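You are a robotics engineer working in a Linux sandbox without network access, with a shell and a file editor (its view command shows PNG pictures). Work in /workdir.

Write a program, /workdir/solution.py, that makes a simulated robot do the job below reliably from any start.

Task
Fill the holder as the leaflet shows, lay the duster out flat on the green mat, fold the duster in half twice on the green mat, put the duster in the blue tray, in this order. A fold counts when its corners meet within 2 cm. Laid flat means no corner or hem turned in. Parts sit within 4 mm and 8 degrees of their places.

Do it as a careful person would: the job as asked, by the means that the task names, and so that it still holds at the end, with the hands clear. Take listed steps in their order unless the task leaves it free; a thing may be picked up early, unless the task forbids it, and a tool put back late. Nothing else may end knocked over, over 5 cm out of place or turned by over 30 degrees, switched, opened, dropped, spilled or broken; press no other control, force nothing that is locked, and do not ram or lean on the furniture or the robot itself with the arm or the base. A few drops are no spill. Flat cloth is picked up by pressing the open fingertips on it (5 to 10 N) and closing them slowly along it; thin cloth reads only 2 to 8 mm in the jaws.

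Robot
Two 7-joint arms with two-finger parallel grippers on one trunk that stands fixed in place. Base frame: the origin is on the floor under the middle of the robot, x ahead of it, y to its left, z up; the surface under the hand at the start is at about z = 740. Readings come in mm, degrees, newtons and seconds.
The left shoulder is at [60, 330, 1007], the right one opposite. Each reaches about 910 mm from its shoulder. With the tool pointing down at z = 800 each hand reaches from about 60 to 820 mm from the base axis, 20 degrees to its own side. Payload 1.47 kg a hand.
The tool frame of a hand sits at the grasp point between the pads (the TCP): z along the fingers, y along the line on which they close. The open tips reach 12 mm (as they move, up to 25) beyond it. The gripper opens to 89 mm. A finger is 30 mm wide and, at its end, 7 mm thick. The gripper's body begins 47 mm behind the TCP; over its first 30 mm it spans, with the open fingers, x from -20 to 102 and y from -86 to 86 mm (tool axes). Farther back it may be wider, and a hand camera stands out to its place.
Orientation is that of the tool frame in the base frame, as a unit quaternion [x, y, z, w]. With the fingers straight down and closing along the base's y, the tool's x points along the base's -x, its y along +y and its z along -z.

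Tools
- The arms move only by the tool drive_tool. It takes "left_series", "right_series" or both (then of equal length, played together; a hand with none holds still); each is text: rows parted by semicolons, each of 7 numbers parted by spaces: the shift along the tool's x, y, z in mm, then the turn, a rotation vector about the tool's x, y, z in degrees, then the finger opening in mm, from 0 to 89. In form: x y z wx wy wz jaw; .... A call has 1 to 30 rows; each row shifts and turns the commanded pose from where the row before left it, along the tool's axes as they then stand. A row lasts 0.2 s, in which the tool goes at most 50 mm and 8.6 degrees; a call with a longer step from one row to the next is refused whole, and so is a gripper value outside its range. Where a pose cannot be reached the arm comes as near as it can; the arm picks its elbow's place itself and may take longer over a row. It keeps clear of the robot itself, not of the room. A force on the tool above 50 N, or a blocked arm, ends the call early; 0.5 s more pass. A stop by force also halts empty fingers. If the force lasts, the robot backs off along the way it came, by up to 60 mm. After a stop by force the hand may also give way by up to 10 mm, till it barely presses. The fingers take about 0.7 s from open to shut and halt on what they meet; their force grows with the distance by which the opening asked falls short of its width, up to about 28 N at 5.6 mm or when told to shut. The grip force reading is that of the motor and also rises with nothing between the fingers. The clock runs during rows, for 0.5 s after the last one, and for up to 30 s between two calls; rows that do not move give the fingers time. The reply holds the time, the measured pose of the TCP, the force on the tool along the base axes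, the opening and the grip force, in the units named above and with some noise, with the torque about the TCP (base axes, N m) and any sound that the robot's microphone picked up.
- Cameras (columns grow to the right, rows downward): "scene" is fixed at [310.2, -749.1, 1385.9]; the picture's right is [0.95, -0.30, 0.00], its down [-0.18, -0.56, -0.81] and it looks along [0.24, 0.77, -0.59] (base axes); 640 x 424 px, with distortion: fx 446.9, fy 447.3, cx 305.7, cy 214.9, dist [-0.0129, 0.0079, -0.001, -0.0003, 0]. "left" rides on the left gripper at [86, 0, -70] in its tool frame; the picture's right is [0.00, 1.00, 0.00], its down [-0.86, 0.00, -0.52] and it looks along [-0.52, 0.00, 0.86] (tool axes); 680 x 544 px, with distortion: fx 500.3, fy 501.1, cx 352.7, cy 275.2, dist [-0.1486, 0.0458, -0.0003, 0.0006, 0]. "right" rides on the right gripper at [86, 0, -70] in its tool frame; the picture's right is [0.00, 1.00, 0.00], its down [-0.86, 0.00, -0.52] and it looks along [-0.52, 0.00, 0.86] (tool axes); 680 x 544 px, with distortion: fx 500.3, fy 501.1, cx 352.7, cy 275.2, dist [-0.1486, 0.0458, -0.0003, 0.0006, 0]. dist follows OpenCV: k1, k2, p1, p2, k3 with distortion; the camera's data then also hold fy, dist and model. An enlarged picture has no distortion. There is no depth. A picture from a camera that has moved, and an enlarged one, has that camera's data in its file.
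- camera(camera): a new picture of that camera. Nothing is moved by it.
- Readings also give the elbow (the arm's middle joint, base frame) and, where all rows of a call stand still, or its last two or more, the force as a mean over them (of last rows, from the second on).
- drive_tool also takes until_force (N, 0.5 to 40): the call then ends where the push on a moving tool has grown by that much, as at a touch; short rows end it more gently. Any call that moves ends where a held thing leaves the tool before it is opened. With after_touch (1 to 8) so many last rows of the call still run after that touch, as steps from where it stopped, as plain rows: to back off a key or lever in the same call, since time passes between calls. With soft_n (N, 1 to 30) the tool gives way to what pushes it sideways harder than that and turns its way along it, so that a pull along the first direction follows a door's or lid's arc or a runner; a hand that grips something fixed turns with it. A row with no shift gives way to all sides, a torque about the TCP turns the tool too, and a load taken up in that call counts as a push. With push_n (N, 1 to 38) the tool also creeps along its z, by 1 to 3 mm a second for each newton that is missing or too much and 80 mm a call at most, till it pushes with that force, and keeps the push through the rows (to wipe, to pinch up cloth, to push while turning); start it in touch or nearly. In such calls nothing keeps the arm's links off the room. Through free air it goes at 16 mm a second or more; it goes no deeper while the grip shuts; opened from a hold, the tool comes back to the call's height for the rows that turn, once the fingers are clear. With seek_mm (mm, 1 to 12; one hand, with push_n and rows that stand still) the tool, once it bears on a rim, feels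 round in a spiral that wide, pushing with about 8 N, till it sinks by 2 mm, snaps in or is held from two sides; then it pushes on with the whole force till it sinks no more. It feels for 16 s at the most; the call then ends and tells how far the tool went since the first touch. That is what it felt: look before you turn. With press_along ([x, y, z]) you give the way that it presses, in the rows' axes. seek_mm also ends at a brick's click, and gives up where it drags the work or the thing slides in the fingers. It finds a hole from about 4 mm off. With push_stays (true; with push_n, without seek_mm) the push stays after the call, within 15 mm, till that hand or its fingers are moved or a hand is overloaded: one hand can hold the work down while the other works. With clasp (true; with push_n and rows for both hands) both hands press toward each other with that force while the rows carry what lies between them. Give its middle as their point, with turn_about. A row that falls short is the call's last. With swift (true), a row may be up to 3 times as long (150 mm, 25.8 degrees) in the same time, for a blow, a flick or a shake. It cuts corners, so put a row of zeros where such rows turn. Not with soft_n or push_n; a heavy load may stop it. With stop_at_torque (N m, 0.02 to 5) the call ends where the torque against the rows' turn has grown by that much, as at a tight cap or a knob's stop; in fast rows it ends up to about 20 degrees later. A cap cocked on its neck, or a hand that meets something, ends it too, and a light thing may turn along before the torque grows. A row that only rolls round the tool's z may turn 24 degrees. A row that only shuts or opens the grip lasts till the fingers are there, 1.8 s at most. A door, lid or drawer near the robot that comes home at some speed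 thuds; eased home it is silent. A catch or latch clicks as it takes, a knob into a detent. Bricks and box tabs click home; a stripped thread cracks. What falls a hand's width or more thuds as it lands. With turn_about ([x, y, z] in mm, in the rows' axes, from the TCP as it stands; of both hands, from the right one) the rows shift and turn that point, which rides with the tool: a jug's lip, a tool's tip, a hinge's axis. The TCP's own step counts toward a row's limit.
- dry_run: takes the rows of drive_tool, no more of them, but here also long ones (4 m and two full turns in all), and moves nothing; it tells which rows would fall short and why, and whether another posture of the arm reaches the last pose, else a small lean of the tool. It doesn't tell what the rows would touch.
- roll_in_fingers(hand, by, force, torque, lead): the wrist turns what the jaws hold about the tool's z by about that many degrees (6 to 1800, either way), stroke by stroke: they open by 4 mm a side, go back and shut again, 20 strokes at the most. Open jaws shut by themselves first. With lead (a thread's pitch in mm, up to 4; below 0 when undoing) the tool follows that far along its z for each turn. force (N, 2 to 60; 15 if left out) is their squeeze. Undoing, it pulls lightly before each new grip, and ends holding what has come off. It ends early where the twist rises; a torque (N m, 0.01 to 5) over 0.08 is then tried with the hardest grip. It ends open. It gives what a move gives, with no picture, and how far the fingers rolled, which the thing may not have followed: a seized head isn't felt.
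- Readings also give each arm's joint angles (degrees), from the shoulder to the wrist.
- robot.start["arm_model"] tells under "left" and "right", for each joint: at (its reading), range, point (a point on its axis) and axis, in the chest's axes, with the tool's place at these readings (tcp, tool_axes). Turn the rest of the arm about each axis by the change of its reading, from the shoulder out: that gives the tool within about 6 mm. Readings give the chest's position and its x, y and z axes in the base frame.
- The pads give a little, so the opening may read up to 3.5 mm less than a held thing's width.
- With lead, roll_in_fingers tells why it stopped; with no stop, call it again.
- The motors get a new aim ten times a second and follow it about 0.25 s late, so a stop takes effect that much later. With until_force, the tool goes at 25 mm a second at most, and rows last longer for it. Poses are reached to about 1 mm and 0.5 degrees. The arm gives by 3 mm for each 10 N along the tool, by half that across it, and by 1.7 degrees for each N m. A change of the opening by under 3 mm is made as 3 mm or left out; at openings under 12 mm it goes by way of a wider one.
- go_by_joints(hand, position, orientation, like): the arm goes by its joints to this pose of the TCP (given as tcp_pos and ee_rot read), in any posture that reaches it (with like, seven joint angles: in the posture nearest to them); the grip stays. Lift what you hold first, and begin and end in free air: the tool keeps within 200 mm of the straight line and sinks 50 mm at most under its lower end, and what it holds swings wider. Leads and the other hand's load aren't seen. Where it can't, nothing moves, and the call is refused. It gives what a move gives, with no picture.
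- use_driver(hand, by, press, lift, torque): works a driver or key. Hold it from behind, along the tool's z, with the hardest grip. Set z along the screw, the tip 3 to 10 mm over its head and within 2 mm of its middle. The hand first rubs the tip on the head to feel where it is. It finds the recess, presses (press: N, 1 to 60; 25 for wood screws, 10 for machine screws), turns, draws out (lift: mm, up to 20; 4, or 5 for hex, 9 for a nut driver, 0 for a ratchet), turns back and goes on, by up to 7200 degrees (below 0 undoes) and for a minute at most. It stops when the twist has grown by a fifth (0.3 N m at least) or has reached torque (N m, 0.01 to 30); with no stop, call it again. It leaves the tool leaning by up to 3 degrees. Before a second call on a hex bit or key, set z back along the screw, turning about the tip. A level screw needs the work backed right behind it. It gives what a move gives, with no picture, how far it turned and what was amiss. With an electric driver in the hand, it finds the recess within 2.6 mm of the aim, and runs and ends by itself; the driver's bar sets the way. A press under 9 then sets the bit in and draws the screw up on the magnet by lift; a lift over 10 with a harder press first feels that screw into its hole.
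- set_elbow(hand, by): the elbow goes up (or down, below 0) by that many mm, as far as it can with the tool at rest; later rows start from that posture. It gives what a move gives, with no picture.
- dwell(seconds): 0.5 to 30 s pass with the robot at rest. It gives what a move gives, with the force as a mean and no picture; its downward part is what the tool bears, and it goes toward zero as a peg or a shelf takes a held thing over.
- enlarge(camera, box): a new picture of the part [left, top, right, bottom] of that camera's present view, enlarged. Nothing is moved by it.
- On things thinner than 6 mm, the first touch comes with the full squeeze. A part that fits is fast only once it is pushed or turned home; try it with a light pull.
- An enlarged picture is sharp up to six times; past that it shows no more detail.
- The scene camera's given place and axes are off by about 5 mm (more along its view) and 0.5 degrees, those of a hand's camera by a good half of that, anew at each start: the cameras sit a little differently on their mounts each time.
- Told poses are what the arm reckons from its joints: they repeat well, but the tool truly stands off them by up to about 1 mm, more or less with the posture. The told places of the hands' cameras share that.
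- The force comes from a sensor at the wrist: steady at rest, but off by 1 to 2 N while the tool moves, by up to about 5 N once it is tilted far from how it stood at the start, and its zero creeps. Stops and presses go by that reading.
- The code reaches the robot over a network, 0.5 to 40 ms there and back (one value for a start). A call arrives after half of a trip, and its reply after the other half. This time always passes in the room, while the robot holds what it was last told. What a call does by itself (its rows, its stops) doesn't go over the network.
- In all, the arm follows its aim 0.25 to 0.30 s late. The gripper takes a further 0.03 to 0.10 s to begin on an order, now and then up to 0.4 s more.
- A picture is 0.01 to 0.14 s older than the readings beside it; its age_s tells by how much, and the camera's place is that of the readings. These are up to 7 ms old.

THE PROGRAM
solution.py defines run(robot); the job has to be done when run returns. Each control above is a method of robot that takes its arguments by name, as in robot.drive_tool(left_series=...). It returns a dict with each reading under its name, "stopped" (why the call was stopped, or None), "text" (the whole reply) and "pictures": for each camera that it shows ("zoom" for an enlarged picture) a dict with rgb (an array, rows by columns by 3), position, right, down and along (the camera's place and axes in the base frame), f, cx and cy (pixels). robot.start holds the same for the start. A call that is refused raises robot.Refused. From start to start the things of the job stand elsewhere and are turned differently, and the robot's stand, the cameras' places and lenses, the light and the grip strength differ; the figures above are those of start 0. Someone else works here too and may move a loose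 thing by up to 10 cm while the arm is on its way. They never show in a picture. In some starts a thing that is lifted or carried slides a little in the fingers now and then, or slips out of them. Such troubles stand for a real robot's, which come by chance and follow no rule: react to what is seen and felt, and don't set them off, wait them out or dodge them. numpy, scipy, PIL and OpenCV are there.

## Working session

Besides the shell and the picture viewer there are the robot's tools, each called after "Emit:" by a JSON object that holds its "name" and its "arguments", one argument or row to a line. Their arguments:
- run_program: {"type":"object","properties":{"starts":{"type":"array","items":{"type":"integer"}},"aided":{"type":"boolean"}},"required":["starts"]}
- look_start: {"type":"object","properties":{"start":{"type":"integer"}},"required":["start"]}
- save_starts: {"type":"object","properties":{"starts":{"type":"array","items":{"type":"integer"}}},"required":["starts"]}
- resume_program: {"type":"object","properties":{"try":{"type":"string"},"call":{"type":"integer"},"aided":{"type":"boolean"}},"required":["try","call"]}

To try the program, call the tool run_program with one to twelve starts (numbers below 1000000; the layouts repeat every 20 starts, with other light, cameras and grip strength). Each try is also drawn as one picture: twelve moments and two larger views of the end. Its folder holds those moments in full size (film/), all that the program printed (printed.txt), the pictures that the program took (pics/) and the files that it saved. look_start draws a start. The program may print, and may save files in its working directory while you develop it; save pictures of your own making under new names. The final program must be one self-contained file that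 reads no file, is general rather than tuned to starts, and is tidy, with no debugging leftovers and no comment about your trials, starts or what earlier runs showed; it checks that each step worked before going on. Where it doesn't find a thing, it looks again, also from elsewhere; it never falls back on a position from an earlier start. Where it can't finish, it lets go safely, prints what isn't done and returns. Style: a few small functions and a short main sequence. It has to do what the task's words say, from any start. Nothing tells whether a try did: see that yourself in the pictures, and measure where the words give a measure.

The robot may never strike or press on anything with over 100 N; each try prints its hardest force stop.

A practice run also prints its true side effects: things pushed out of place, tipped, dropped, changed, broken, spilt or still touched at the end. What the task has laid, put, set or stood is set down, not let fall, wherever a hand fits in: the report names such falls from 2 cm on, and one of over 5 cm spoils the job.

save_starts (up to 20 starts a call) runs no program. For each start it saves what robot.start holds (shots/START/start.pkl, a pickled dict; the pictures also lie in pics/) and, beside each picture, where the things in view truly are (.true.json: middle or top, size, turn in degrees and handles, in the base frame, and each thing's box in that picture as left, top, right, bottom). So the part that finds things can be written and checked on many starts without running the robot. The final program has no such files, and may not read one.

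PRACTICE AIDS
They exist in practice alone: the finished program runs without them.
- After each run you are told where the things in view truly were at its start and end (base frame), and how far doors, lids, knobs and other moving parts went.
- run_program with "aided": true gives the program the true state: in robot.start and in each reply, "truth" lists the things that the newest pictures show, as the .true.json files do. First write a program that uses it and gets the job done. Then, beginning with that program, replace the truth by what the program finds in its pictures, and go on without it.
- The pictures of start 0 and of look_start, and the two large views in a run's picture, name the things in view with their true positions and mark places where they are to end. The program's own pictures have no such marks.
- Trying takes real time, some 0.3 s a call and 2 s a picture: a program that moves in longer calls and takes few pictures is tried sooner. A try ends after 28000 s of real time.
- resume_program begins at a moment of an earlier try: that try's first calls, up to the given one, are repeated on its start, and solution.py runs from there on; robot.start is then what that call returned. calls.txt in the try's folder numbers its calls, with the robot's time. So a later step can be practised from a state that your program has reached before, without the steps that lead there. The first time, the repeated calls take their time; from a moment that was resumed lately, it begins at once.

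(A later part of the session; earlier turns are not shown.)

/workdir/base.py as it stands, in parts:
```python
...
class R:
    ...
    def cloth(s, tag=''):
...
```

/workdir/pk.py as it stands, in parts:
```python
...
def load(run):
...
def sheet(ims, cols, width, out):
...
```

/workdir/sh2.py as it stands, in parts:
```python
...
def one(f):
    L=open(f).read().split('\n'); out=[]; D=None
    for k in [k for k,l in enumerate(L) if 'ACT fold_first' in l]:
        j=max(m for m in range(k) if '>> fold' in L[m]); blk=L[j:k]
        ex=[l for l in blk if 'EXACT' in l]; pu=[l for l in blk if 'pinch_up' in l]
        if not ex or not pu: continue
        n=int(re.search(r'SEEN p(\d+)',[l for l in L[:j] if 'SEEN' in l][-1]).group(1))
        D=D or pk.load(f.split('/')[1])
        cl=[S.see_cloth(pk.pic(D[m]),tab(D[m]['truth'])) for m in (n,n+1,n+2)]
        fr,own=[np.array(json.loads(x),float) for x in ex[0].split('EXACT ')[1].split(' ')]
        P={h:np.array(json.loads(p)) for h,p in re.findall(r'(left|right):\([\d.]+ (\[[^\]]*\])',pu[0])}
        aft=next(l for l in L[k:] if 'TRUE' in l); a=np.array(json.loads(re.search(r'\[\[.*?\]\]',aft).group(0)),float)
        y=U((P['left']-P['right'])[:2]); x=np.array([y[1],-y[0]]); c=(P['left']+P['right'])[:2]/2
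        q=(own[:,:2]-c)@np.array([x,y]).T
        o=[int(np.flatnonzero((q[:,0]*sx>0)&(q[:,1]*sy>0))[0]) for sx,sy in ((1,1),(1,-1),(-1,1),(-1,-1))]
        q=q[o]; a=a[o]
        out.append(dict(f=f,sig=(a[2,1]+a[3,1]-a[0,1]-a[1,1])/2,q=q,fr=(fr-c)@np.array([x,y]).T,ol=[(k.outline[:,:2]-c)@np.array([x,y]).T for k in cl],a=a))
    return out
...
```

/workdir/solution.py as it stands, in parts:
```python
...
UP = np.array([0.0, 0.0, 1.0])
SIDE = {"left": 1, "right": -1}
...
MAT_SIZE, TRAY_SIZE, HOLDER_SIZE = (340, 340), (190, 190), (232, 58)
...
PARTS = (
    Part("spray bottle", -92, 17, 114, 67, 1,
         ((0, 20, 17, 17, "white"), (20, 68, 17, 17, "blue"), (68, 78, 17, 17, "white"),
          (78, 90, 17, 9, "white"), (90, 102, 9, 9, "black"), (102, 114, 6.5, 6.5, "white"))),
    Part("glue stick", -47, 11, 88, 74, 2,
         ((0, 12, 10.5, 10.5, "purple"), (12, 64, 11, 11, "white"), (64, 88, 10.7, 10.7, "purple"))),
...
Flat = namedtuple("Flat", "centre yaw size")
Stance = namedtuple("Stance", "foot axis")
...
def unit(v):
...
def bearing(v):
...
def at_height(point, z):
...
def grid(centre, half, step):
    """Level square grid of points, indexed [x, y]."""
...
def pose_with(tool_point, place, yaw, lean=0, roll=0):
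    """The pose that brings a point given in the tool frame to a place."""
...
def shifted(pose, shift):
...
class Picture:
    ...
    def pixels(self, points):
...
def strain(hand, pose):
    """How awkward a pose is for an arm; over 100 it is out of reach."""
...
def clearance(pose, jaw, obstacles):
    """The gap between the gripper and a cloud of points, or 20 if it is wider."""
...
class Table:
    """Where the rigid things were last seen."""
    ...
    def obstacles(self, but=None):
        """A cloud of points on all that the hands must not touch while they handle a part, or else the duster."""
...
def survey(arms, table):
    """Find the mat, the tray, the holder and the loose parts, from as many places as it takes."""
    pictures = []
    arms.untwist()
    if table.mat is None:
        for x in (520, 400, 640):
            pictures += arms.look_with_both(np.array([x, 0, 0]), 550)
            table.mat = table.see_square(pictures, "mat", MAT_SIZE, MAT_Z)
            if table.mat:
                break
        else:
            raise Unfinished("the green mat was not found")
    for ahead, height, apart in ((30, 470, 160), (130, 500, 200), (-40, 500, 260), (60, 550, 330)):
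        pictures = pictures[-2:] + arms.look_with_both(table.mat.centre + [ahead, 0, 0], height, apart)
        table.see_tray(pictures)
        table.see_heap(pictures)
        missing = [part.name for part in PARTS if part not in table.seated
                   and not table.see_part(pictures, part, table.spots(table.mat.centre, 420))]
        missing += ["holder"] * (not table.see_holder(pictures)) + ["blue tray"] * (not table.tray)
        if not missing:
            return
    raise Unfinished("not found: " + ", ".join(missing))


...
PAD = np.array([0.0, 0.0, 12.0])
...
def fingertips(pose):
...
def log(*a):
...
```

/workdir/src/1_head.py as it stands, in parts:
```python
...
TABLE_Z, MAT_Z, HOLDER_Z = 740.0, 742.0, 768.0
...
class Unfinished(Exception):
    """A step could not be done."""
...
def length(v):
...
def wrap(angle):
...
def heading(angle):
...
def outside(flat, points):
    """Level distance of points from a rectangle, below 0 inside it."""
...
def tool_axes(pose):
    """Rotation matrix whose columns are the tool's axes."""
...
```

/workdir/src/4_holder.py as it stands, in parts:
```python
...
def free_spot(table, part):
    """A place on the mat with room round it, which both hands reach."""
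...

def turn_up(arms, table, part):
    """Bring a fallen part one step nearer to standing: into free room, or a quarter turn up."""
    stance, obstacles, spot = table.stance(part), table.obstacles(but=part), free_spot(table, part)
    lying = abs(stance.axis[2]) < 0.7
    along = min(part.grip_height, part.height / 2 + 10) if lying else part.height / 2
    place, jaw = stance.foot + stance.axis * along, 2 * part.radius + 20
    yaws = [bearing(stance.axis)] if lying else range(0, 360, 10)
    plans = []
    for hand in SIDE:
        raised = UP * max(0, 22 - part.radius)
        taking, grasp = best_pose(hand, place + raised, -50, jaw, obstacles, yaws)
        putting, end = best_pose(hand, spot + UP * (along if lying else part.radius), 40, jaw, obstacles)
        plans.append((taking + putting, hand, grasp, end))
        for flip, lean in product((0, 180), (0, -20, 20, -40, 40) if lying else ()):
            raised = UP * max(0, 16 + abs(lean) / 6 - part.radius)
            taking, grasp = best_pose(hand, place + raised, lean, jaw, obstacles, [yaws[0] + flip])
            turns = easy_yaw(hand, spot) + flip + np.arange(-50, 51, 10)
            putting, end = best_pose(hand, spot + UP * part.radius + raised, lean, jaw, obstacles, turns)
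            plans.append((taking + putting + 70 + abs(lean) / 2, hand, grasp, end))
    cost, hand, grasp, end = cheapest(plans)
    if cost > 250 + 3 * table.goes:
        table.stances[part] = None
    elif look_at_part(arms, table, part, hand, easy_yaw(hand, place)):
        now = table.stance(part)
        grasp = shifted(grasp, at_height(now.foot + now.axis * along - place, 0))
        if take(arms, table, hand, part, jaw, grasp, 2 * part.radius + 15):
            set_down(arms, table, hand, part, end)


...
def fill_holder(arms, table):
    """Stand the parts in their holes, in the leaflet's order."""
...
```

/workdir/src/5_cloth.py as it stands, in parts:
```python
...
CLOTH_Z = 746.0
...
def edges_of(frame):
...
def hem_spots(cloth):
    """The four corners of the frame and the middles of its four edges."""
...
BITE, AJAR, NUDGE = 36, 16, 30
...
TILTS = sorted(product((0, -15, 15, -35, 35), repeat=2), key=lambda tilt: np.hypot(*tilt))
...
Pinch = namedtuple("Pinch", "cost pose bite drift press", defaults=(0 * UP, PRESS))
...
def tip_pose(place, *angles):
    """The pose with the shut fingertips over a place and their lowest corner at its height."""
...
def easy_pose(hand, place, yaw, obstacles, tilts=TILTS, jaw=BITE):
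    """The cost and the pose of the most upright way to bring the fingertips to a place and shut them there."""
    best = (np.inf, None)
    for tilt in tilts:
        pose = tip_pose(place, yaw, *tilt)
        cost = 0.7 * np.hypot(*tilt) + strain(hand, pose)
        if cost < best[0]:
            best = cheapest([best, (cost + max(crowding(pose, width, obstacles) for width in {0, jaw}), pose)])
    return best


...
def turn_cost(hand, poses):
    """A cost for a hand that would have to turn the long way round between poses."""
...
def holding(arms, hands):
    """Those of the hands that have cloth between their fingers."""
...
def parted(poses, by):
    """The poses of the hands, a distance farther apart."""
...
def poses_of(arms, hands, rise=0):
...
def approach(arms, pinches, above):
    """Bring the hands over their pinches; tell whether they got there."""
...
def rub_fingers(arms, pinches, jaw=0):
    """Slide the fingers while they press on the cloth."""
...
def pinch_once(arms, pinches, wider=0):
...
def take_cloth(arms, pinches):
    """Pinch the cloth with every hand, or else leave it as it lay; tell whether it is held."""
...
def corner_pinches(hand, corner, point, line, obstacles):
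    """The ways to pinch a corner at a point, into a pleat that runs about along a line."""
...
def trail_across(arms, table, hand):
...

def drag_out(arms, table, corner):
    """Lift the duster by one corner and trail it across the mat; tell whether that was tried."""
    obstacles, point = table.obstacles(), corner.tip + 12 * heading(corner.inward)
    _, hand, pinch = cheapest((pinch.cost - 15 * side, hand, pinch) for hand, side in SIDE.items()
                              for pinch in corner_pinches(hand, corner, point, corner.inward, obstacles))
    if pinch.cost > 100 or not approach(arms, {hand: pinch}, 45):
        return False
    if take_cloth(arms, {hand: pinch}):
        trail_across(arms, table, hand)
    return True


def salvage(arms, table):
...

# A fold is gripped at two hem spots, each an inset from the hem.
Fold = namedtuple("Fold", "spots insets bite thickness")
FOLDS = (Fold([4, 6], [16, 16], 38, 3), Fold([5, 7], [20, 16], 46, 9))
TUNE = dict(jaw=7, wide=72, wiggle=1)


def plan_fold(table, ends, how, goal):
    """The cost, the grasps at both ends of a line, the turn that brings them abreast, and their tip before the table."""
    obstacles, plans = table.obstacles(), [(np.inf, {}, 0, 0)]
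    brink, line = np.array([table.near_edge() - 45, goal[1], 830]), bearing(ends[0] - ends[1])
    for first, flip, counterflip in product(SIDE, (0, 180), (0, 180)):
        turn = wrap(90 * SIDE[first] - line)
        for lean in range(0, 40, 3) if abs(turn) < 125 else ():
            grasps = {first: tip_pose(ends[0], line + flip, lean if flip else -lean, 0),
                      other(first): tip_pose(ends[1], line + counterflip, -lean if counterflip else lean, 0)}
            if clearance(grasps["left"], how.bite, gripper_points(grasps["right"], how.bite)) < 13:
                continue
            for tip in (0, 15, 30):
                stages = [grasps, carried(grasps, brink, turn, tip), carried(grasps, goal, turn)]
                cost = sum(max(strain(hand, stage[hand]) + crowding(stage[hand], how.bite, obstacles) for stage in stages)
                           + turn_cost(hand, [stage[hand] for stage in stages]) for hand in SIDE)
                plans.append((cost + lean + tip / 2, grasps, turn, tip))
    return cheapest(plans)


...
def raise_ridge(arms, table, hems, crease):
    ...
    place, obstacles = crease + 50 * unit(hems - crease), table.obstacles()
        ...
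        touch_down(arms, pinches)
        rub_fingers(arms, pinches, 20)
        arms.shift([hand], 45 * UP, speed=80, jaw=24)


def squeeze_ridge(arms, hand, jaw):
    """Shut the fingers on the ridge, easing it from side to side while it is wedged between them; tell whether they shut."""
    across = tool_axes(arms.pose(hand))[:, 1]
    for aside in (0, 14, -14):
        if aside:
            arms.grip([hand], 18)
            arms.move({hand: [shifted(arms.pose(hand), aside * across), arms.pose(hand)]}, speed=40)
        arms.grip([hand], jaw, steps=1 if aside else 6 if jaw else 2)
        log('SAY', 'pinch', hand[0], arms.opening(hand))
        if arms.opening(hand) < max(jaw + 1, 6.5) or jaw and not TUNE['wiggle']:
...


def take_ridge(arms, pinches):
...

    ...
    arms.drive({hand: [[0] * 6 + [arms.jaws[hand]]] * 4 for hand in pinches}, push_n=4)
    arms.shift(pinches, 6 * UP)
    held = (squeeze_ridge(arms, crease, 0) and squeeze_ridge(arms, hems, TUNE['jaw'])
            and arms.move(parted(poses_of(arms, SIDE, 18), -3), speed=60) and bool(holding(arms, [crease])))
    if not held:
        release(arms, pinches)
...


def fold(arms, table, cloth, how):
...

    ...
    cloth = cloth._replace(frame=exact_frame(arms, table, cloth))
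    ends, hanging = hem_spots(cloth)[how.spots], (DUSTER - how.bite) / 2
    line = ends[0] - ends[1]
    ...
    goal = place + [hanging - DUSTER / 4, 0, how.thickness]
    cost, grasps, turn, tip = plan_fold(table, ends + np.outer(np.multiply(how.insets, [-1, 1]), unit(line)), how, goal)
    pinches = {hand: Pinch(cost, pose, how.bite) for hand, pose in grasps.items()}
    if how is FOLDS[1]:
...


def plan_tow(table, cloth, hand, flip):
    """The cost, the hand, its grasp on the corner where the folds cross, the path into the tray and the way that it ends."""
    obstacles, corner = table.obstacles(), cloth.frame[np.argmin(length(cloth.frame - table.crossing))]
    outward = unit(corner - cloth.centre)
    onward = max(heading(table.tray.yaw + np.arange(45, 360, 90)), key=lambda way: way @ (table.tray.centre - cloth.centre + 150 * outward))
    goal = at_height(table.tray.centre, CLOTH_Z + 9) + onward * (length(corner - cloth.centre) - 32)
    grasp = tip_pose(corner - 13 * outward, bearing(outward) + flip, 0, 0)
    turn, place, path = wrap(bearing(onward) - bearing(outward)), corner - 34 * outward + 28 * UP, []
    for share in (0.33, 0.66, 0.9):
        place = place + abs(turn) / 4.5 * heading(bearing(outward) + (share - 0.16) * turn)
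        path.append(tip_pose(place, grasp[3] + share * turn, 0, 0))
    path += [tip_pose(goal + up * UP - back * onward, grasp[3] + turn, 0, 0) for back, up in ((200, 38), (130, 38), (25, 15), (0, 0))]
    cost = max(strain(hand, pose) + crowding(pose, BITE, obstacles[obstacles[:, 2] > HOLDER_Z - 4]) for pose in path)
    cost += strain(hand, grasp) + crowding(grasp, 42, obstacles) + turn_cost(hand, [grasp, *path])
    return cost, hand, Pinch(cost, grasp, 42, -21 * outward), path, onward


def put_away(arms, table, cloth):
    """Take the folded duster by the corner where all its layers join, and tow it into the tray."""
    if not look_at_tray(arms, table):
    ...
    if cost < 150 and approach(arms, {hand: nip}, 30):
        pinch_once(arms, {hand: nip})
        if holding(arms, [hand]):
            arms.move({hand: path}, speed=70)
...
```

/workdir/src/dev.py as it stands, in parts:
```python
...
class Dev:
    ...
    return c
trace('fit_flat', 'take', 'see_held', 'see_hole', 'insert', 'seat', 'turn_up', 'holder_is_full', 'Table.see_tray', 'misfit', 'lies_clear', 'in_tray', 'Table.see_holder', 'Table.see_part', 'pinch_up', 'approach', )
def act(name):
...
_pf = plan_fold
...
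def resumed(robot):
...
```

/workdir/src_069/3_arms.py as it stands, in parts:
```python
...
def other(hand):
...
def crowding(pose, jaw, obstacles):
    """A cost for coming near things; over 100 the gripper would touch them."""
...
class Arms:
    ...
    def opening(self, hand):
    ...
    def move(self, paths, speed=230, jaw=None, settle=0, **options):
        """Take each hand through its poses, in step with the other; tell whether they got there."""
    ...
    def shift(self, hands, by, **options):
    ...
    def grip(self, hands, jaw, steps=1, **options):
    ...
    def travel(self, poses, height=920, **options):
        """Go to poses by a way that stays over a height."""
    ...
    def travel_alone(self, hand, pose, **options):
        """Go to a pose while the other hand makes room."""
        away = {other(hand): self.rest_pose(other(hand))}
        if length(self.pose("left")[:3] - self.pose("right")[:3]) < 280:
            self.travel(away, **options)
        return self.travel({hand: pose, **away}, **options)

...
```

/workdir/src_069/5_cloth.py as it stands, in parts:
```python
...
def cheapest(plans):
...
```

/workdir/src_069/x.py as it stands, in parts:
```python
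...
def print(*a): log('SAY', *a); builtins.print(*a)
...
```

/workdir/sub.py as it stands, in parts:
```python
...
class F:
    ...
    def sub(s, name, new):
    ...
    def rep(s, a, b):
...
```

View /workdir/v/a.jpg

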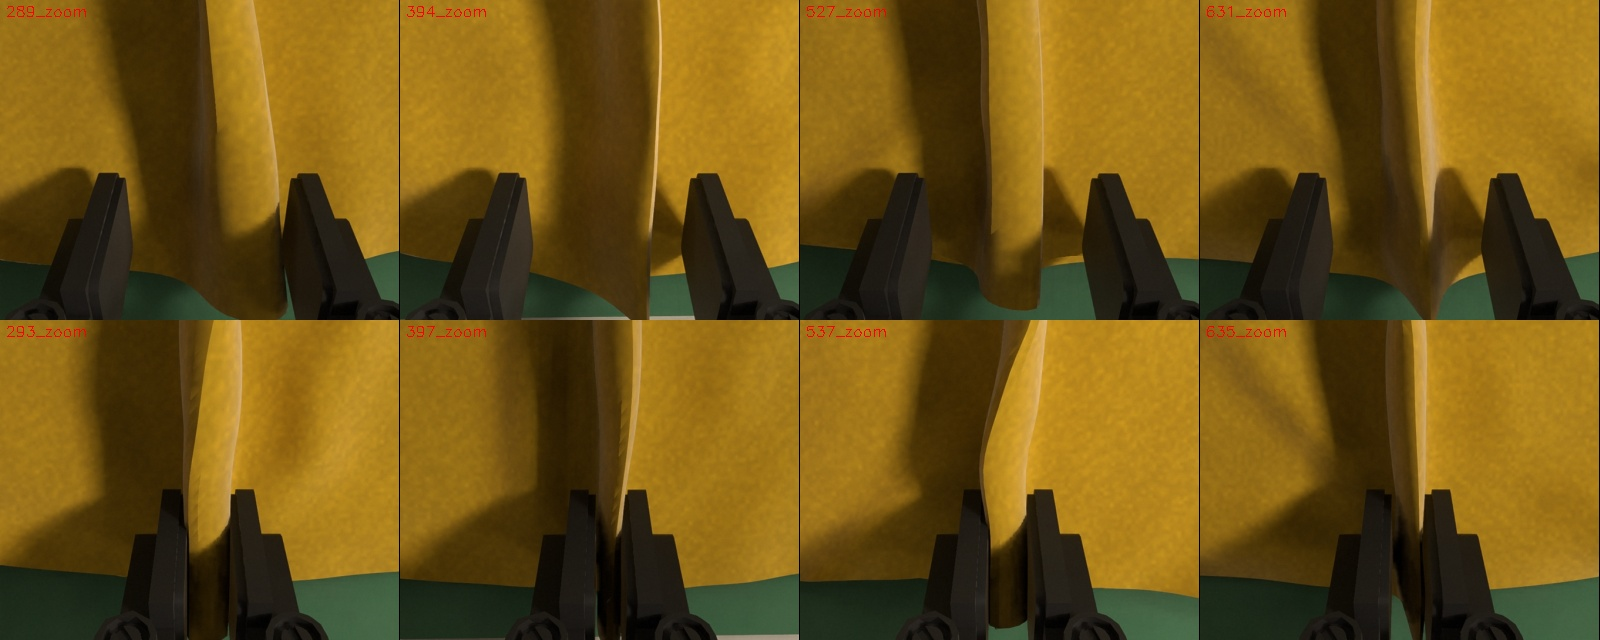

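```bash
cd /workdir && cat > tw.py <<'E'
import glob,re,json,sys,numpy as np,pk,cv2
import solution as S
np.set_printoptions(suppress=True,precision=0,linewidth=200)
ims=[]
for f in sorted(glob.glob('runs/%s_*/log.txt'%sys.argv[1])):
    L=open(f).read().split('\n'); D=None
    for k in [k for k,l in enumerate(L) if 'ACT put_away' in l]:
        j=max(m for m in range(k) if '>> put_away' in L[m]); blk=L[j:k]
        h=[m for m,l in enumerate(blk) if 'HELD' in l]
        se=[l for l in L[k:] if 'SEEN' in l]
        if not h or not se: continue
        mv=[l for l in blk[:h[0]] if re.search('mv [lr] ',l)][-1]
        pose=np.array(json.loads(re.search(r'\[.*?\]',mv).group(0)))
        D=D or pk.load(f.split('/')[1]); n=int(re.search(r'SEEN p(\d+)',se[0]).group(1)); T=D[n]['truth']['blue tray']
        c=np.array(T.get('centre') or T['top']); fr=np.array(json.loads(se[0].split('frame ')[1]))
        print(f[14:17],'tray',c[:2],T['yaw'],'tip',S.fingertips(pose)-[*c[:2],0],'yaw',pose[3],blk[h[0]].split('HELD')[1],'frame',(fr-c[:2]).astype(int).tolist())
        p=pk.pic(D[n]); g=S.grid(np.array([*c[:2],750]),140,0.8)[::-1,::-1]; px=p.pixels(g).astype(np.float32)
        im=cv2.remap(p.raw,px[...,0],px[...,1],1); cv2.putText(im,f[14:17],(5,20),0,0.7,(255,0,0),2); ims.append(im)
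pk.sheet(ims,5,300,'v/a.jpg')
E
python3 tw.py 075; tail -25 runs/075_start173/log.txt | cut -c1-170
```

```text
160 tray [ 491. -302.] -92.0 tip [ 41. -45. 753.] yaw -136.7  (3.10)   frame [[82, 74], [-62, 114], [-84, -60], [55, -74]]
160 tray [ 491. -302.] -92.0 tip [ 46. -50. 755.] yaw -136.9  (3.10)   frame [[77, 81], [-64, 108], [-80, -71], [60, -76]]
162 tray [ 496. -435.] -102.0 tip [ 38. -57. 755.] yaw -146.6  (4.30)   frame [[117, 47], [-12, 113], [-74, -8], [49, -75]]
162 tray [ 496. -435.] -102.0 tip [ 37. -56. 756.] yaw -146.6  (3.50)   frame [[119, 37], [-9, 104], [-67, -25], [56, -84]]
165 tray [ 455. -442.] -84.0 tip [ 56. -41. 755.] yaw -128.8  (3.20)   frame [[75, 87], [-72, 93], [-74, -46], [67, -55]]
166 tray [ 456. -364.] -91.0 tip [ 48. -49. 753.] yaw -135.8  (2.40)   frame [[65, 68], [-78, 64], [-73, -78], [67, -69]]
174 tray [ 408. -331.] -80.0 tip [ 56. -41. 755.] yaw -125.6  (4.90)   frame [[77, 82], [-71, 86], [-67, -53], [71, -60]]
174 tray [ 408. -331.] -80.0 tip [ 56. -40. 755.] yaw -125.1  (4.30)   frame [[51, 85], [-88, 65], [-63, -80], [72, -53]]
177 tray [ 595. -349.] -89.0 tip [ 51. -51. 754.] yaw -134.1  (1.90)   frame [[83, 65], [-64, 79], [-65, -70], [72, -73]]
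1400 576.2 #265 NOTE guard [430.0,400.0,1060.0,180.0,-15.0,0.0] [252.9,-129.4,1196.0,-180.0,-31.0,0.0]
1402 576.2 #266 see_tray (pic52 pic53) -> None
1402 576.2 #266 NOTE guard [430.0,400.0,1060.0,180.0,-15.0,0.0] [342.9,-339.4,1196.0,-180.0,-31.0,0.0]
1404 576.2 #267 see_tray (pic52 pic53 pic54) -> None
1404 576.2 #267 ACT put_away None
1404 576.2 #267 NOTE guard [430.0,400.0,1060.0,180.0,-15.0,0.0] [261.0,-253.6,1105.7,-180.0,-31.0,0.0]
1405 576.2 #268 NOTE guard [294.7,51.9,1195.7,180.0,-31.0,0.0] [430.0,-400.0,1060.0,-180.0,-15.0,0.0]
1407 576.2 #269 NOTE guard [430.0,400.0,1060.0,180.0,-15.0,0.0] [263.5,-251.0,1195.7,-180.0,-31.0,0.0]
1409 576.2 #270 NOTE guard [294.7,331.9,1195.7,180.0,-31.0,0.0] [430.0,-400.0,1060.0,-180.0,-15.0,0.0]
1411 576.2 #271 NOTE guard [430.0,400.0,1060.0,180.0,-15.0,0.0] [263.5,-251.0,1195.7,-180.0,-31.0,0.0]
1412 576.2 #272 NOTE guard [430.0,400.0,1060.0,180.0,-15.0,0.0] [294.7,-228.1,1195.7,-180.0,-31.0,0.0]
1414 576.2 #273 NOTE guard [144.7,51.9,1195.7,180.0,-31.0,0.0] [430.0,-400.0,1060.0,-180.0,-15.0,0.0]
1415 576.2 #274 NOTE guard [430.0,400.0,1060.0,180.0,-15.0,0.0] [263.5,-251.0,1195.7,-180.0,-31.0,0.0]
1417 576.2 #275 NOTE guard [-170.2,325.9,1192.5,180.0,-65.2,0.0] [430.0,-400.0,1060.0,-180.0,-15.0,0.0]
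1418 576.2 #276 ch in', int(outside(table.tray, cloth.outline).max()), (cloth.centre - table.tray.centre)[:2].astype(int))
                                          ~~~^^^^^^^^^^^^^
  File "solution.py", line 1965, in see
    return look_at_cloth(arms, table)
  File "solution.py", line 1892, in look_at_cloth
    cloth = _lac(arms, table, *a, **k); own = true_cloth()
  File "solution.py", line 1112, in look_at_cloth
    raise Unfinished("the duster was not found")
<run_path>.Unfinished: the duster was not found

1418 576.2 #276 DONE
```

View /workdir/v/a.jpg

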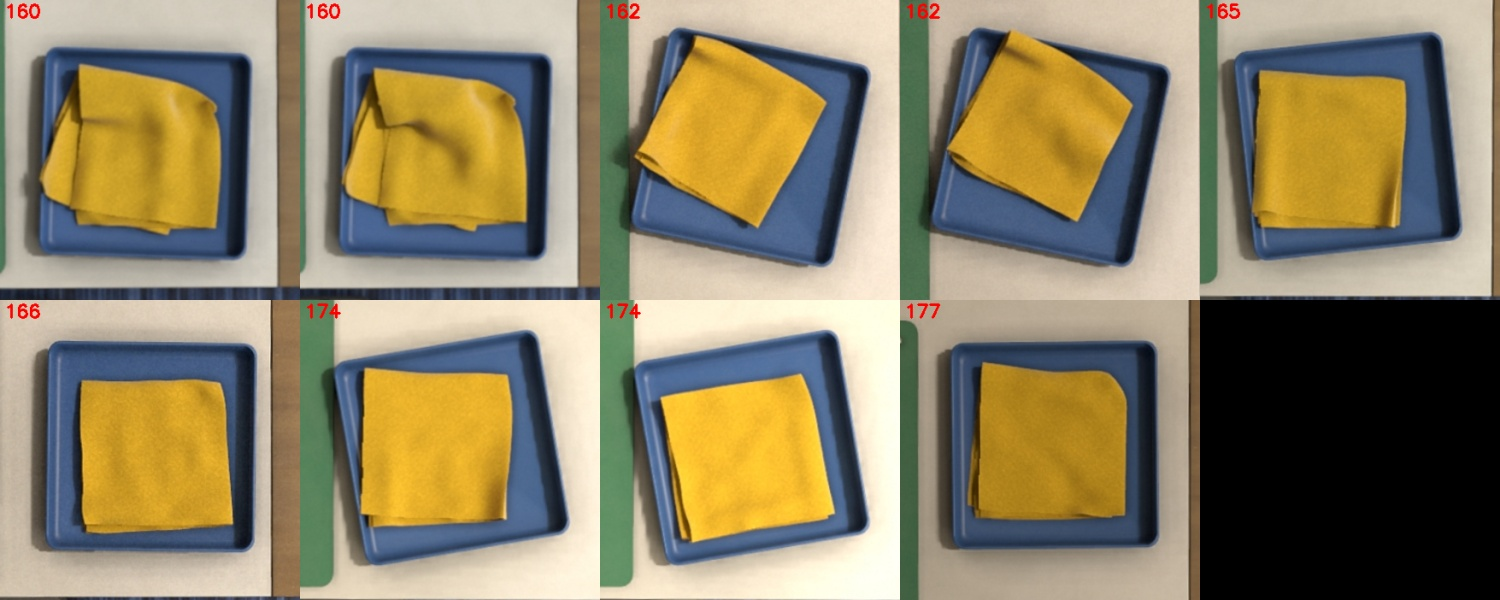

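```bash
cd /workdir && f=runs/075_start173/log.txt; n=$(grep -n "guard" $f | head -1 | cut -d: -f1); sed -n "$((n-14)),$((n+3))p" $f | cut -c1-170; echo; grep -c guard runs/075_*/log.txt runs/069_*/log.txt | grep -v ':0'; echo; grep -vE "  mv|fit_flat" runs/075_start178/log.txt | cut -c1-150 | sed -n '28,62p'
```

```text
1296 551.1 #255 see_tray (pic51) -> ([350.5,-249.4,760.3] 5.58 (190 190))
1299 554.4 #256   mv l [390.4,150.0,800.2,127.8,0.3,-0.0] F [-0.5,0.1,0.5] w 42.20 q [34,1,-5,148,0,32,-24]
1299 554.4 #256   mv r [430.0,-400.6,1059.5,-179.9,-15.1,-0.2] F [-0.1,0.6,0.2] w 88.70 q [-15,-32,2,136,5,62,-16]
1299 554.4 #256 approach {left:(20.82 [390.5,149.8,770.3,127.7,0.0,0.0] 42 [-16.6,-12.8,-0.0] 6.50)} 30 -> True
1306 556.8 #257   mv l [391.4,149.2,769.3,127.9,-0.4,-0.0] F [-0.6,0.4,2.4] w 42.50 q [33,6,-4,149,2,25,-25] until_force
1306 556.8 #257   mv touch
1312 558.1 #258   mv l [391.4,149.2,768.3,127.7,-0.4,0.1] F [-2.3,1.2,7.6] w 42.80 q [33,6,-4,148,2,25,-25] push_n
1326 560.6 #259   mv l [376.9,136.8,769.6,127.6,-0.7,-0.2] F [1.2,1.8,6.8] w 4.80 q [35,5,-3,150,1,24,-22] push_n
1332 561.6 #260   mv l [374.6,137.2,785.0,127.6,-0.2,-0.2] F [-0.6,0.1,0.6] w 4.10 q [35,2,-3,150,0,28,-21]
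1362 567.2 #261   mv l [308.4,-58.9,809.8,53.4,0.1,-0.1] F [-0.4,0.3,0.5] w 3.70 q [46,13,12,130,-4,38,-66]
1389 572.7 #262   mv l [401.5,-291.6,779.7,50.7,-0.3,-0.1] F [-0.8,0.3,1.0] w 4.10 q [57,64,10,49,-9,67,-65]
1389 572.7 #262 HELD (4.10)  
1394 574.0 #263   mv l [412.7,-300.4,779.6,50.7,-0.3,-0.1] F [-0.5,0.1,0.5] w 31.60 q [58,72,10,35,-9,74,-66]
1398 576.2 #264   mv l [415.0,-303.6,789.4,50.6,-0.1,-0.6] F [0.0,0.1,0.8] w 31.60 q [65,78,-20,24,20,80,-73]
1398 576.2 #264 NOTE guard [415.0,-193.6,900.0,50.6,-0.1,-0.6] [429.9,-400.5,1059.7,-179.9,-15.1,-0.2]
1399 576.2 #264 NOTE guard [430.0,400.0,1060.0,180.0,-15.0,0.0] [257.9,-249.4,1106.0,-180.0,-31.0,0.0]
1400 576.2 #265 see_tray (pic52) -> None
1400 576.2 #265 NOTE guard [430.0,400.0,1060.0,180.0,-15.0,0.0] [252.9,-129.4,1196.0,-180.0,-31.0,0.0]

runs/075_start160/log.txt:2
runs/075_start162/log.txt:2
runs/075_start165/log.txt:4
runs/075_start166/log.txt:1
runs/075_start168/log.txt:9
runs/075_start170/log.txt:1
runs/075_start171/log.txt:1
runs/075_start173/log.txt:13
runs/075_start174/log.txt:1
runs/075_start175/log.txt:3
runs/075_start177/log.txt:2
runs/069_start140/log.txt:6
runs/069_start141/log.txt:2
runs/069_start143/log.txt:3
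runs/069_start144/log.txt:6
runs/069_start146/log.txt:2
runs/069_start147/log.txt:4
runs/069_start149/log.txt:3
runs/069_start152/log.txt:2
runs/069_start153/log.txt:7
runs/069_start159/log.txt:3

 143  85.2 #52 see_held right oil bottle ([-16.2,-0.0,57.2] [0.34,0.0,-0.94]) 0.20 1.00 -> ([-17.2,2.2,56.6] [0.35,-0.0,-0.94])
 147  88.2 #53   STOP stopped in row 12 (right hand): the held thing left the tool; the commanded pose is now the measured one
 147  88.2 #53   NOTE heardd
 147  88.2 #53 seat oil bottle -> None
 152  90.6 #56 see_tray (pic16 pic17) -> ([526.2,-396.1,759.8] -8.20 (190 190))
 156  90.6 #56 see_part (pic16 pic17) oil bottle arr(54522, 3) -> ([682.9,-76.4,759.4] [0.92,0.38,-0.07])
 156  90.6 #56 see_part (pic16 pic17) nozzle tube arr(54522, 3) -> ([600.2,-203.4,742.0] [-0.0,0.0,1.0])
 156  90.6 #56 see_holder (pic16 pic17) -> True
 157  90.6 #56 turn_up oil bottle -> None
 171 103.8 #61 see_tray (pic18 pic19) -> ([526.4,-396.5,759.8] -8.17 (190 190))
 175 103.8 #61 see_part (pic18 pic19) oil bottle arr(54519, 3) -> ([683.1,-76.8,759.3] [0.92,0.38,-0.07])
 175 103.8 #61 see_part (pic18 pic19) nozzle tube arr(54519, 3) -> ([599.9,-203.8,742.0] [-0.0,0.0,1.0])
 175 103.8 #61 see_holder (pic18 pic19) -> True
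 175 103.8 #61 turn_up oil bottle -> None
 182 109.6 #64 see_tray (pic20 pic21) -> ([526.3,-396.3,759.8] -8.18 (190 190))
 186 109.6 #64 see_part (pic20 pic21) oil bottle arr(54523, 3) -> ([682.9,-76.5,759.3] [0.92,0.38,-0.07])
 186 109.6 #64 see_part (pic20 pic21) nozzle tube arr(54523, 3) -> ([599.8,-203.5,742.0] [-0.0,0.0,1.0])
 186 109.6 #64 see_holder (pic20 pic21) -> True
 186 109.6 #64 turn_up oil bottle -> None
 193 114.8 #67 see_tray (pic22 pic23) -> ([526.1,-396.7,759.8] -8.20 (190 190))
 198 114.8 #67 see_part (pic22 pic23) oil bottle arr(54523, 3) -> ([682.8,-76.6,759.3] [0.92,0.37,-0.07])
 198 114.8 #67 see_part (pic22 pic23) nozzle tube arr(54523, 3) -> ([599.9,-203.6,742.0] [-0.0,0.0,1.0])
 198 114.8 #67 see_holder (pic22 pic23) -> True
 198 114.8 #67 turn_up oil bottle -> None
 205 121.6 #70 see_tray (pic24 pic25) -> ([526.1,-396.2,759.8] -8.20 (190 190))
 210 121.6 #70 see_part (pic24 pic25) oil bottle arr(54518, 3) -> ([683.2,-76.5,759.2] [0.92,0.38,-0.07])
 210 121.6 #70 see_part (pic24 pic25) nozzle tube arr(54518, 3) -> ([600.2,-203.5,742.0] [-0.0,0.0,1.0])
 210 121.6 #70 see_holder (pic24 pic25) -> True
 211 121.6 #70 turn_up oil bottle -> None
 218 128.0 #73 see_tray (pic26 pic27) -> ([526.2,-396.1,759.7] -8.18 (190 190))
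 223 128.0 #73 see_part (pic26 pic27) oil bottle arr(54523, 3) -> ([683.1,-76.6,759.0] [0.92,0.38,-0.06])
 223 128.0 #73 see_part (pic26 pic27) nozzle tube arr(54523, 3) -> ([599.9,-203.6,742.0] [-0.0,0.0,1.0])
 224 128.0 #73 see_holder (pic26 pic27) -> True
 224 128.0 #73 turn_up oil bottle -> None
 233 135.1 #76 see_tray (pic28 pic29) -> ([526.2,-396.2,759.7] -8.22 (190 190))
```

```bash
cd /workdir && python3 pk.py 3 520 075_start178 18-19 075_start165 53-56; cat > t178.py <<'E'
import pk,numpy as np,solution as S
from solution import *
D=pk.load('075_start178'); T=D[19]['truth']
for k in ('wooden holder','oil bottle','green mat'): print(T[k])
t=Table(); t.mat = Flat(at_height(T['green mat']['top'], 742), 0, MAT_SIZE)
t.holder = Flat(at_height(T['wooden holder']['centre'], 768), T['wooden holder']['yaw'], HOLDER_SIZE)
t.tray=Flat(np.array([526,-396,760.]),-8,TRAY_SIZE); t.seated=set(PARTS[:3]); part=PARTS[3]
st=Stance(np.array([683,-76.5,759.3]),unit(np.array([.92,.38,-.07]))); ob=t.obstacles(but=part)
for along in (20,35,48,60):
  for hand in SIDE:
    for flip in (0,180):
      print(along,hand,flip,[(int(max(strain(hand,p),strain(hand,shifted(p,110*UP)))),int(clearance(p,48,ob)),int(clearance(p,38,ob))) for lean in (-50,-40,-20,0,20,40) for p in [pose_with(PAD,st.foot+st.axis*along+5*UP,bearing(st.axis)+flip,lean)]])
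E
python3 t178.py
```

```text
{'name': 'wooden holder', 'centre': [718.0, -214.0, 753.0], 'size': [232.0, 58.0, 27.0], 'yaw': -79.0, 'tilt': 0, 'foot_top_z': [740.0, 767.0]}
{'name': 'oil bottle', 'centre': [725.0, -59.0, 754.0], 'size': [28.0, 28.0, 98.0], 'yaw': 112.0, 'tilt': 90, 'foot_top_z': [734.0, 774.0]}
{'name': 'green mat', 'top': [497.0, -98.0, 742.0], 'size': [340.0, 340.0], 'yaw': -90.0}
20 left 0 [(162, -4, 0), (157, -3, 0), (146, -2, 0), (134, -11, -11), (123, -16, -16), (15, -12, -12)]
20 left 180 [(11, -7, -8), (12, -12, -12), (119, -16, -16), (129, -11, -11), (140, -2, 0), (151, -3, 0)]
20 right 0 [(387, -4, 0), (379, -3, 0), (361, -2, 0), (242, -11, -11), (228, -16, -16), (258, -12, -12)]
20 right 180 [(30, -7, -8), (30, -12, -12), (0, -16, -16), (13, -11, -11), (132, -2, 0), (149, -3, 0)]
35 left 0 [(164, 0, 3), (159, 0, 3), (148, 0, 1), (136, -7, -7), (125, -16, -16), (17, -15, -15)]
35 left 180 [(12, -15, -15), (14, -15, -15), (121, -16, -16), (131, -7, -7), (142, 0, 1), (153, 0, 3)]
35 right 0 [(390, 0, 3), (382, 0, 3), (364, 0, 1), (345, -7, -7), (228, -16, -16), (258, -15, -15)]
35 right 180 [(30, -15, -15), (30, -15, -15), (0, -16, -16), (116, -7, -7), (135, 0, 1), (152, 0, 3)]
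48 left 0 [(166, 1, 6), (161, 1, 6), (149, 1, 6), (137, 1, 1), (126, -16, -16), (18, -15, -15)]
48 left 180 [(13, -15, -15), (15, -15, -15), (122, -16, -16), (132, 1, 1), (144, 1, 6), (155, 1, 6)]
48 right 0 [(392, 1, 6), (384, 1, 6), (367, 1, 6), (348, 1, 1), (230, -16, -16), (258, -15, -15)]
48 right 180 [(30, -15, -15), (30, -15, -15), (1, -16, -16), (119, 1, 1), (137, 1, 6), (155, 1, 6)]
60 left 0 [(168, 10, 11), (163, 10, 11), (151, 11, 12), (139, 12, 12), (128, -15, -15), (19, -18, -18)]
60 left 180 [(14, -16, -16), (16, -18, -18), (123, -15, -15), (134, 13, 13), (145, 11, 12), (156, 10, 11)]
60 right 0 [(395, 10, 11), (387, 10, 11), (369, 11, 12), (350, 12, 12), (232, -15, -15), (258, -18, -18)]
60 right 180 [(30, -16, -16), (30, -18, -18), (3, -15, -15), (121, 13, 13), (140, 11, 12), (157, 10, 11)]
```

View /workdir/v/a.jpg

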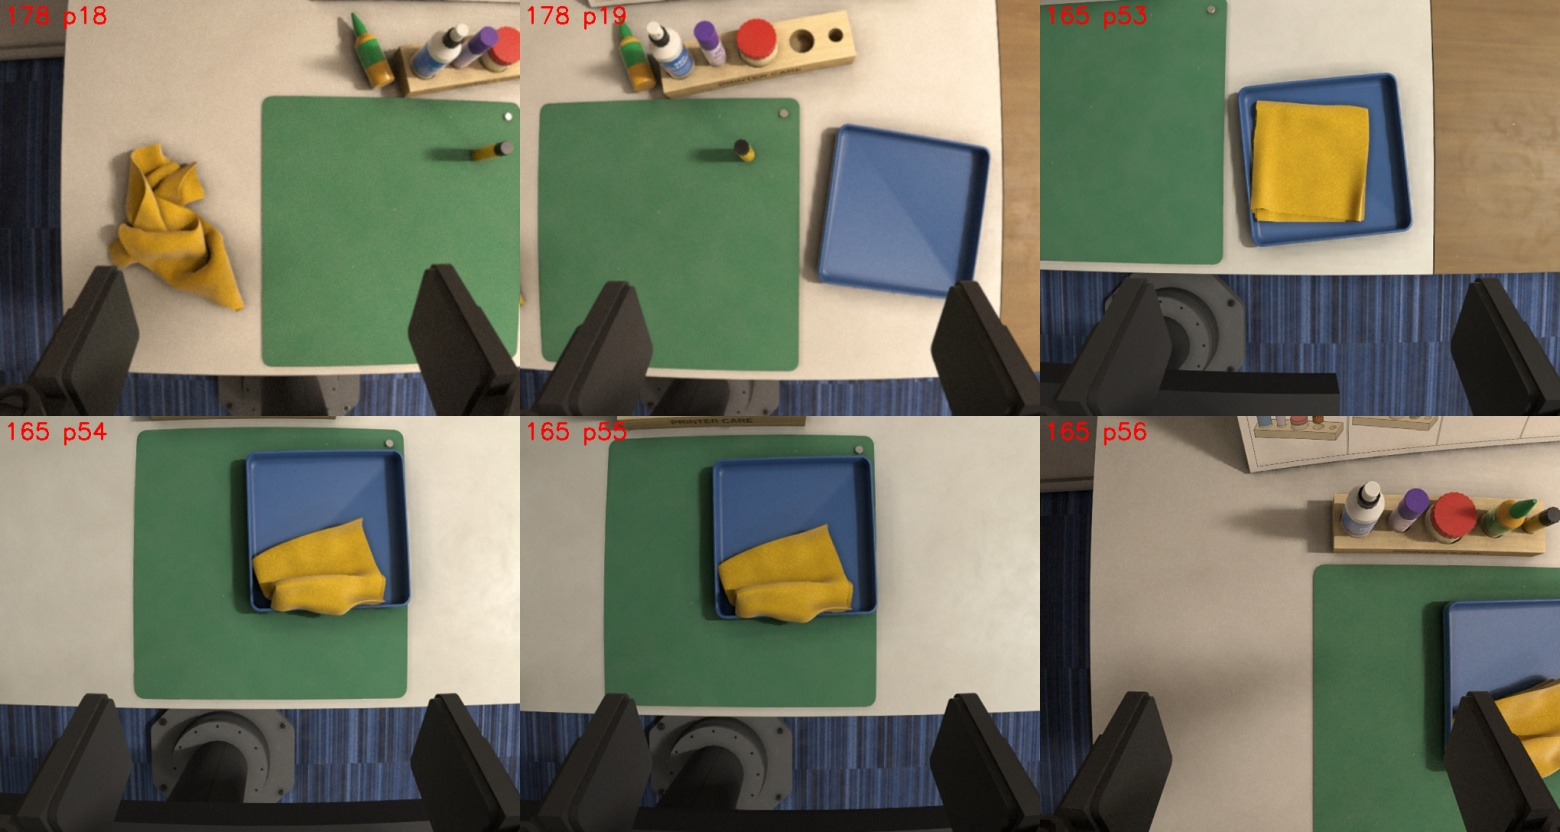

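```bash
cd /workdir && cp -r src src_075 && cat > ed.py <<'E'
from sub import F
f=F('5_cloth.py')
f.rep("for width in {0, jaw}), pose)])","for width in {0, jaw / 2, jaw}), pose)])")
f.sub('drag_out','''
def drag_out(arms, table, corner):
    """Lift the duster by one corner and trail it across the mat; tell whether that was tried."""
    obstacles, inward = table.obstacles(), heading(corner.inward)
    _, hand, pinch = cheapest((pinch.cost + depth - 15 * SIDE[hand], hand, pinch) for hand, depth in product(SIDE, (12, 30, 50))
                              for pinch in corner_pinches(hand, corner, corner.tip + depth * inward, corner.inward, obstacles))
    if pinch.cost > 100 or not approach(arms, {hand: pinch}, 45):
        return False
    if take_cloth(arms, {hand: pinch}):
        trail_across(arms, table, hand)
    return True
''')
f.rep("TUNE = dict(jaw=7, wide=72, wiggle=1)","TUNE = dict(gain=1, wide=70, pre=20, lift=6)")
f.rep('''def plan_fold(table, ends, how, goal):''','''def plan_fold(table, ends, skew, how, goal):''')
f.rep("tip_pose(ends[0], line + flip,","tip_pose(ends[0], line + skew + flip,")
f.rep("tip_pose(ends[1], line + counterflip,","tip_pose(ends[1], line + skew + counterflip,")
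f.rep('''    cost, grasps, turn, tip = plan_fold(table, ends + np.outer(np.multiply(how.insets, [-1, 1]), unit(line)), how, goal)
''','''    skew = TUNE['gain'] * ((bearing(np.subtract(*edges_of(cloth.frame)[how.edges])) - bearing(line)) % 180 - 90)
    cost, grasps, turn, tip = plan_fold(table, ends + np.outer(np.multiply(how.insets, [-1, 1]), unit(line)), skew, how, goal)
''')
f.rep("hem_spots(cloth)[how.spots]","hem_spots(cloth)[4:][how.edges]")
f.rep('''# A fold is gripped at two hem spots, each an inset from the hem.
Fold = namedtuple("Fold", "spots insets bite thickness")
FOLDS = (Fold([4, 6], [16, 16], 38, 3), Fold([5, 7], [20, 16], 46, 9))''','''# A fold is gripped an inset from the middles of two edges, with the fingers closing along these edges.
Fold = namedtuple("Fold", "edges insets bite thickness")
FOLDS = (Fold([0, 2], [16, 16], 38, 3), Fold([1, 3], [20, 16], 46, 9))''')
f.rep('''        rub_fingers(arms, pinches, 20)
        arms.shift([hand], 45 * UP, speed=80, jaw=24)''','''        rub_fingers(arms, pinches, TUNE['pre'])
        log('SAY', 'pinch', 'pre', arms.opening(hand))
        arms.shift([hand], 5 * UP, speed=80)
        arms.grip([hand], 24)
        arms.shift([hand], 45 * UP, speed=80)''')
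f.sub('squeeze_ridge','''
def squeeze_ridge(arms, hand, jaw):
    """Bring the fingers to an opening on the ridge, and shut them if its top stays wedged between them."""
    arms.grip([hand], jaw, steps=5 if jaw else 2)
    log('SAY', 'pinch', hand[0], arms.opening(hand))
    if jaw and arms.opening(hand) > jaw + 1:
        arms.grip([hand], 0)
        log('SAY', 'pinch', hand[0], arms.opening(hand))
''')
f.rep('''    arms.shift(pinches, 6 * UP)
    held = (squeeze_ridge(arms, crease, 0) and squeeze_ridge(arms, hems, TUNE['jaw'])
            and arms.move(parted(poses_of(arms, SIDE, 18), -3), speed=60) and bool(holding(arms, [crease])))
''','''    arms.move({hems: shifted(arms.pose(hems), TUNE['lift'] * UP), crease: shifted(arms.pose(crease), 6 * UP)})
    squeeze_ridge(arms, crease, 0)
    squeeze_ridge(arms, hems, 7)
    held = arms.move(parted(poses_of(arms, SIDE, 18), -3), speed=60) and bool(holding(arms, [crease]))
''')
f.sub('plan_tow','''
def plan_tow(table, cloth, hand, flip):
    """The cost, the hand, its grasp on the corner where the folds cross, the path into the tray and the way that it ends."""
    obstacles, corner = table.obstacles(), cloth.frame[np.argmin(length(cloth.frame - table.crossing))]
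    outward, journey = unit(corner - cloth.centre), at_height(table.tray.centre - cloth.centre, 0)
    onward = max(heading(table.tray.yaw + np.arange(45, 360, 90)), key=lambda way: way @ (journey + 150 * outward))
    goal = at_height(table.tray.centre, CLOTH_Z + 9) + 70 * onward + 4 * unit(journey)
    grasp = tip_pose(corner - 13 * outward, bearing(outward) + flip, 0, 0)
    turn, place, path = wrap(bearing(onward) - bearing(outward)), corner - 34 * outward + 28 * UP, []
    if outside(table.tray, cloth.centre) > 0:
        for share in (0.33, 0.66, 0.9):
            place = place + abs(turn) / 4.5 * heading(bearing(outward) + (share - 0.16) * turn)
            path.append(tip_pose(place, grasp[3] + share * turn, 0, 0))
        path += [tip_pose(goal + 38 * UP + 22 * unit(journey) - back * onward, grasp[3] + turn, 0, 0) for back in (200, 130)]
    path += [tip_pose(goal + beyond, grasp[3] + turn, 0, 0) for beyond in (14 * UP + 22 * unit(journey), 8 * UP, 0)]
    cost = max(strain(hand, pose) + crowding(pose, BITE, obstacles[obstacles[:, 2] > HOLDER_Z - 4]) for pose in path)
    cost += strain(hand, grasp) + crowding(grasp, 42, obstacles) + turn_cost(hand, [grasp, *path])
    return cost, hand, Pinch(cost, grasp, 42, -21 * outward), path, onward
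''')
f.rep('''        pinch_once(arms, {hand: nip})
        if holding''','''        arms.shift([other(hand)], [0, -SIDE[hand] * np.clip(-SIDE[hand] * path[-1][1] - 130, 0, 200), 0])
        pinch_once(arms, {hand: nip})
        if holding''')
f=F('3_arms.py')
f.rep('''        if length(self.pose("left")[:3] - self.pose("right")[:3]) < 280:
            self.travel(away, **options)
''','''        if length(self.pose("left")[:3] - self.pose("right")[:3]) < 300 and not self.travel(away, **options):
            higher = max(SIDE, key=lambda name: self.pose(name)[2])
            self.shift([higher], [0, 150 * SIDE[higher], 0])
            self.travel(away, **options)
''')
f=F('4_holder.py')
f.rep('''def turn_up(arms, table, part):''','''def rake(arms, table, part):
    """Draw a lying part that cannot be grasped out along its length, under the shut fingertips."""
    stance, obstacles = table.stance(part), table.obstacles(but=part)
    pull = 80 * at_height(stance.axis, 0) * np.sign(stance.axis @ (free_spot(table, part) - stance.foot))
    top = stance.foot + stance.axis * 0.4 * part.height + UP * part.radius
    poses = [(hand, tip_pose(top, yaw, *tilt)) for hand, yaw, tilt in product(SIDE, range(0, 360, 30), TILTS)]
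    cost, hand, pose = cheapest((strain(hand, pose) + np.hypot(*pose[4:]) / 2
                                 + max(crowding(shifted(pose, share * pull), 0, obstacles) for share in (0, 0.5, 1)), hand, pose)
                                for hand, pose in poses)
    table.stances[part] = None
    if cost < 110 and arms.travel_alone(hand, shifted(pose, 20 * UP), jaw=0):
        arms.move({hand: shifted(pose, -10 * UP)}, speed=15, until_force=2)
        arms.shift([hand], pull, speed=30, push_n=4, press_along=(-UP @ tool_axes(pose)).tolist())
        arms.shift([hand], 40 * UP, speed=60)


def turn_up(arms, table, part):''')
f.rep('''    if cost > 250 + 3 * table.goes:
        table.stances[part] = None
''','''    if cost > 220 + 3 * table.goes:
        rake(arms, table, part)
''')
f=F('dev.py')
f.rep('''def plan_fold(table, ends, how, goal):
    r = _pf(table, ends, how, goal)
''','''def plan_fold(table, ends, skew, how, goal):
    r = _pf(table, ends, skew, how, goal); log('SAY', 'pinch', 'k%.1f' % skew)
''')
f.rep("'turn_up', ","'turn_up', 'rake', ")
E
python3 ed.py; cat > src/q.py <<'E'
def run(robot):
    try:
        arms, table = resumed(robot); table.seated = set(PARTS[:3]); table.handled = {PARTS[3]}; table.goes = 5; Dev.limit = 400
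        _s = survey
        def survey2(*a):
            if time.time() - Dev.t0 > 300: raise Unfinished('dev time')
            return _s(*a)
        globals()['survey'] = survey2
        fill_holder(arms, table)
    except Exception:
        import traceback; log(traceback.format_exc()[-500:])
    log('DONE')
E
./build.sh q
```

```text
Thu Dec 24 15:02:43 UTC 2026
```

Emit:
{"name": "resume_program", "arguments": {
  "try": "075_start178",
  "call": 56,
  "aided": true
}}

```text
start 178: the program ran to its end; ended at 239 s after 54 calls; force stops 0; side effects: none; picture: runs/076_start178/film.png
truly, at the start (base frame, mm): wooden holder middle [718.0, -214.0, 753.0], turned -79.0 degrees; spray bottle middle [570.0, -135.0, 799.0], turned -26.0 degrees; glue stick middle [432.0, 47.0, 786.0], turned -43.0 degrees; grease pot middle [448.0, -167.0, 766.0], turned 41.0 degrees; oil bottle middle [640.0, 37.0, 791.0], turned 105.0 degrees; nozzle tube middle [596.0, -204.0, 774.0], turned 29.0 degrees; duster middle [507.0, 184.0, 754.0], its own corners [[608.0, 199.0, 743.0], [581.0, 147.0, 764.0], [398.0, 104.0, 741.0], [480.0, 267.0, 741.0]], 25% lying open; green mat top [497.0, -98.0, 742.0], turned -90.0 degrees; blue tray top [525.0, -395.0, 744.0], turned -98.0 degrees; blue tray middle [525.0, -395.0, 751.0], turned -98.0 degrees
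truly, at the end (base frame, mm): wooden holder middle [721.0, -229.0, 753.0], turned -77.0 degrees; spray bottle middle [702.0, -138.0, 806.0], turned -46.0 degrees; glue stick middle [711.0, -183.0, 793.0], turned -22.0 degrees; grease pot middle [723.0, -232.0, 773.0], turned 82.0 degrees; oil bottle middle [521.0, -101.0, 791.0], turned -159.0 degrees; nozzle tube middle [596.0, -204.0, 774.0], turned 29.0 degrees; duster middle [507.0, 184.0, 754.0], its own corners [[608.0, 199.0, 743.0], [581.0, 147.0, 764.0], [398.0, 104.0, 741.0], [480.0, 267.0, 741.0]], 25% lying open; green mat top [497.0, -98.0, 742.0], turned -90.0 degrees; blue tray top [525.0, -395.0, 744.0], turned -98.0 degrees; blue tray middle [525.0, -395.0, 751.0], turned -98.0 degrees; leaflet middle [897.0, -201.0, 873.0], turned -88.0 degrees
```

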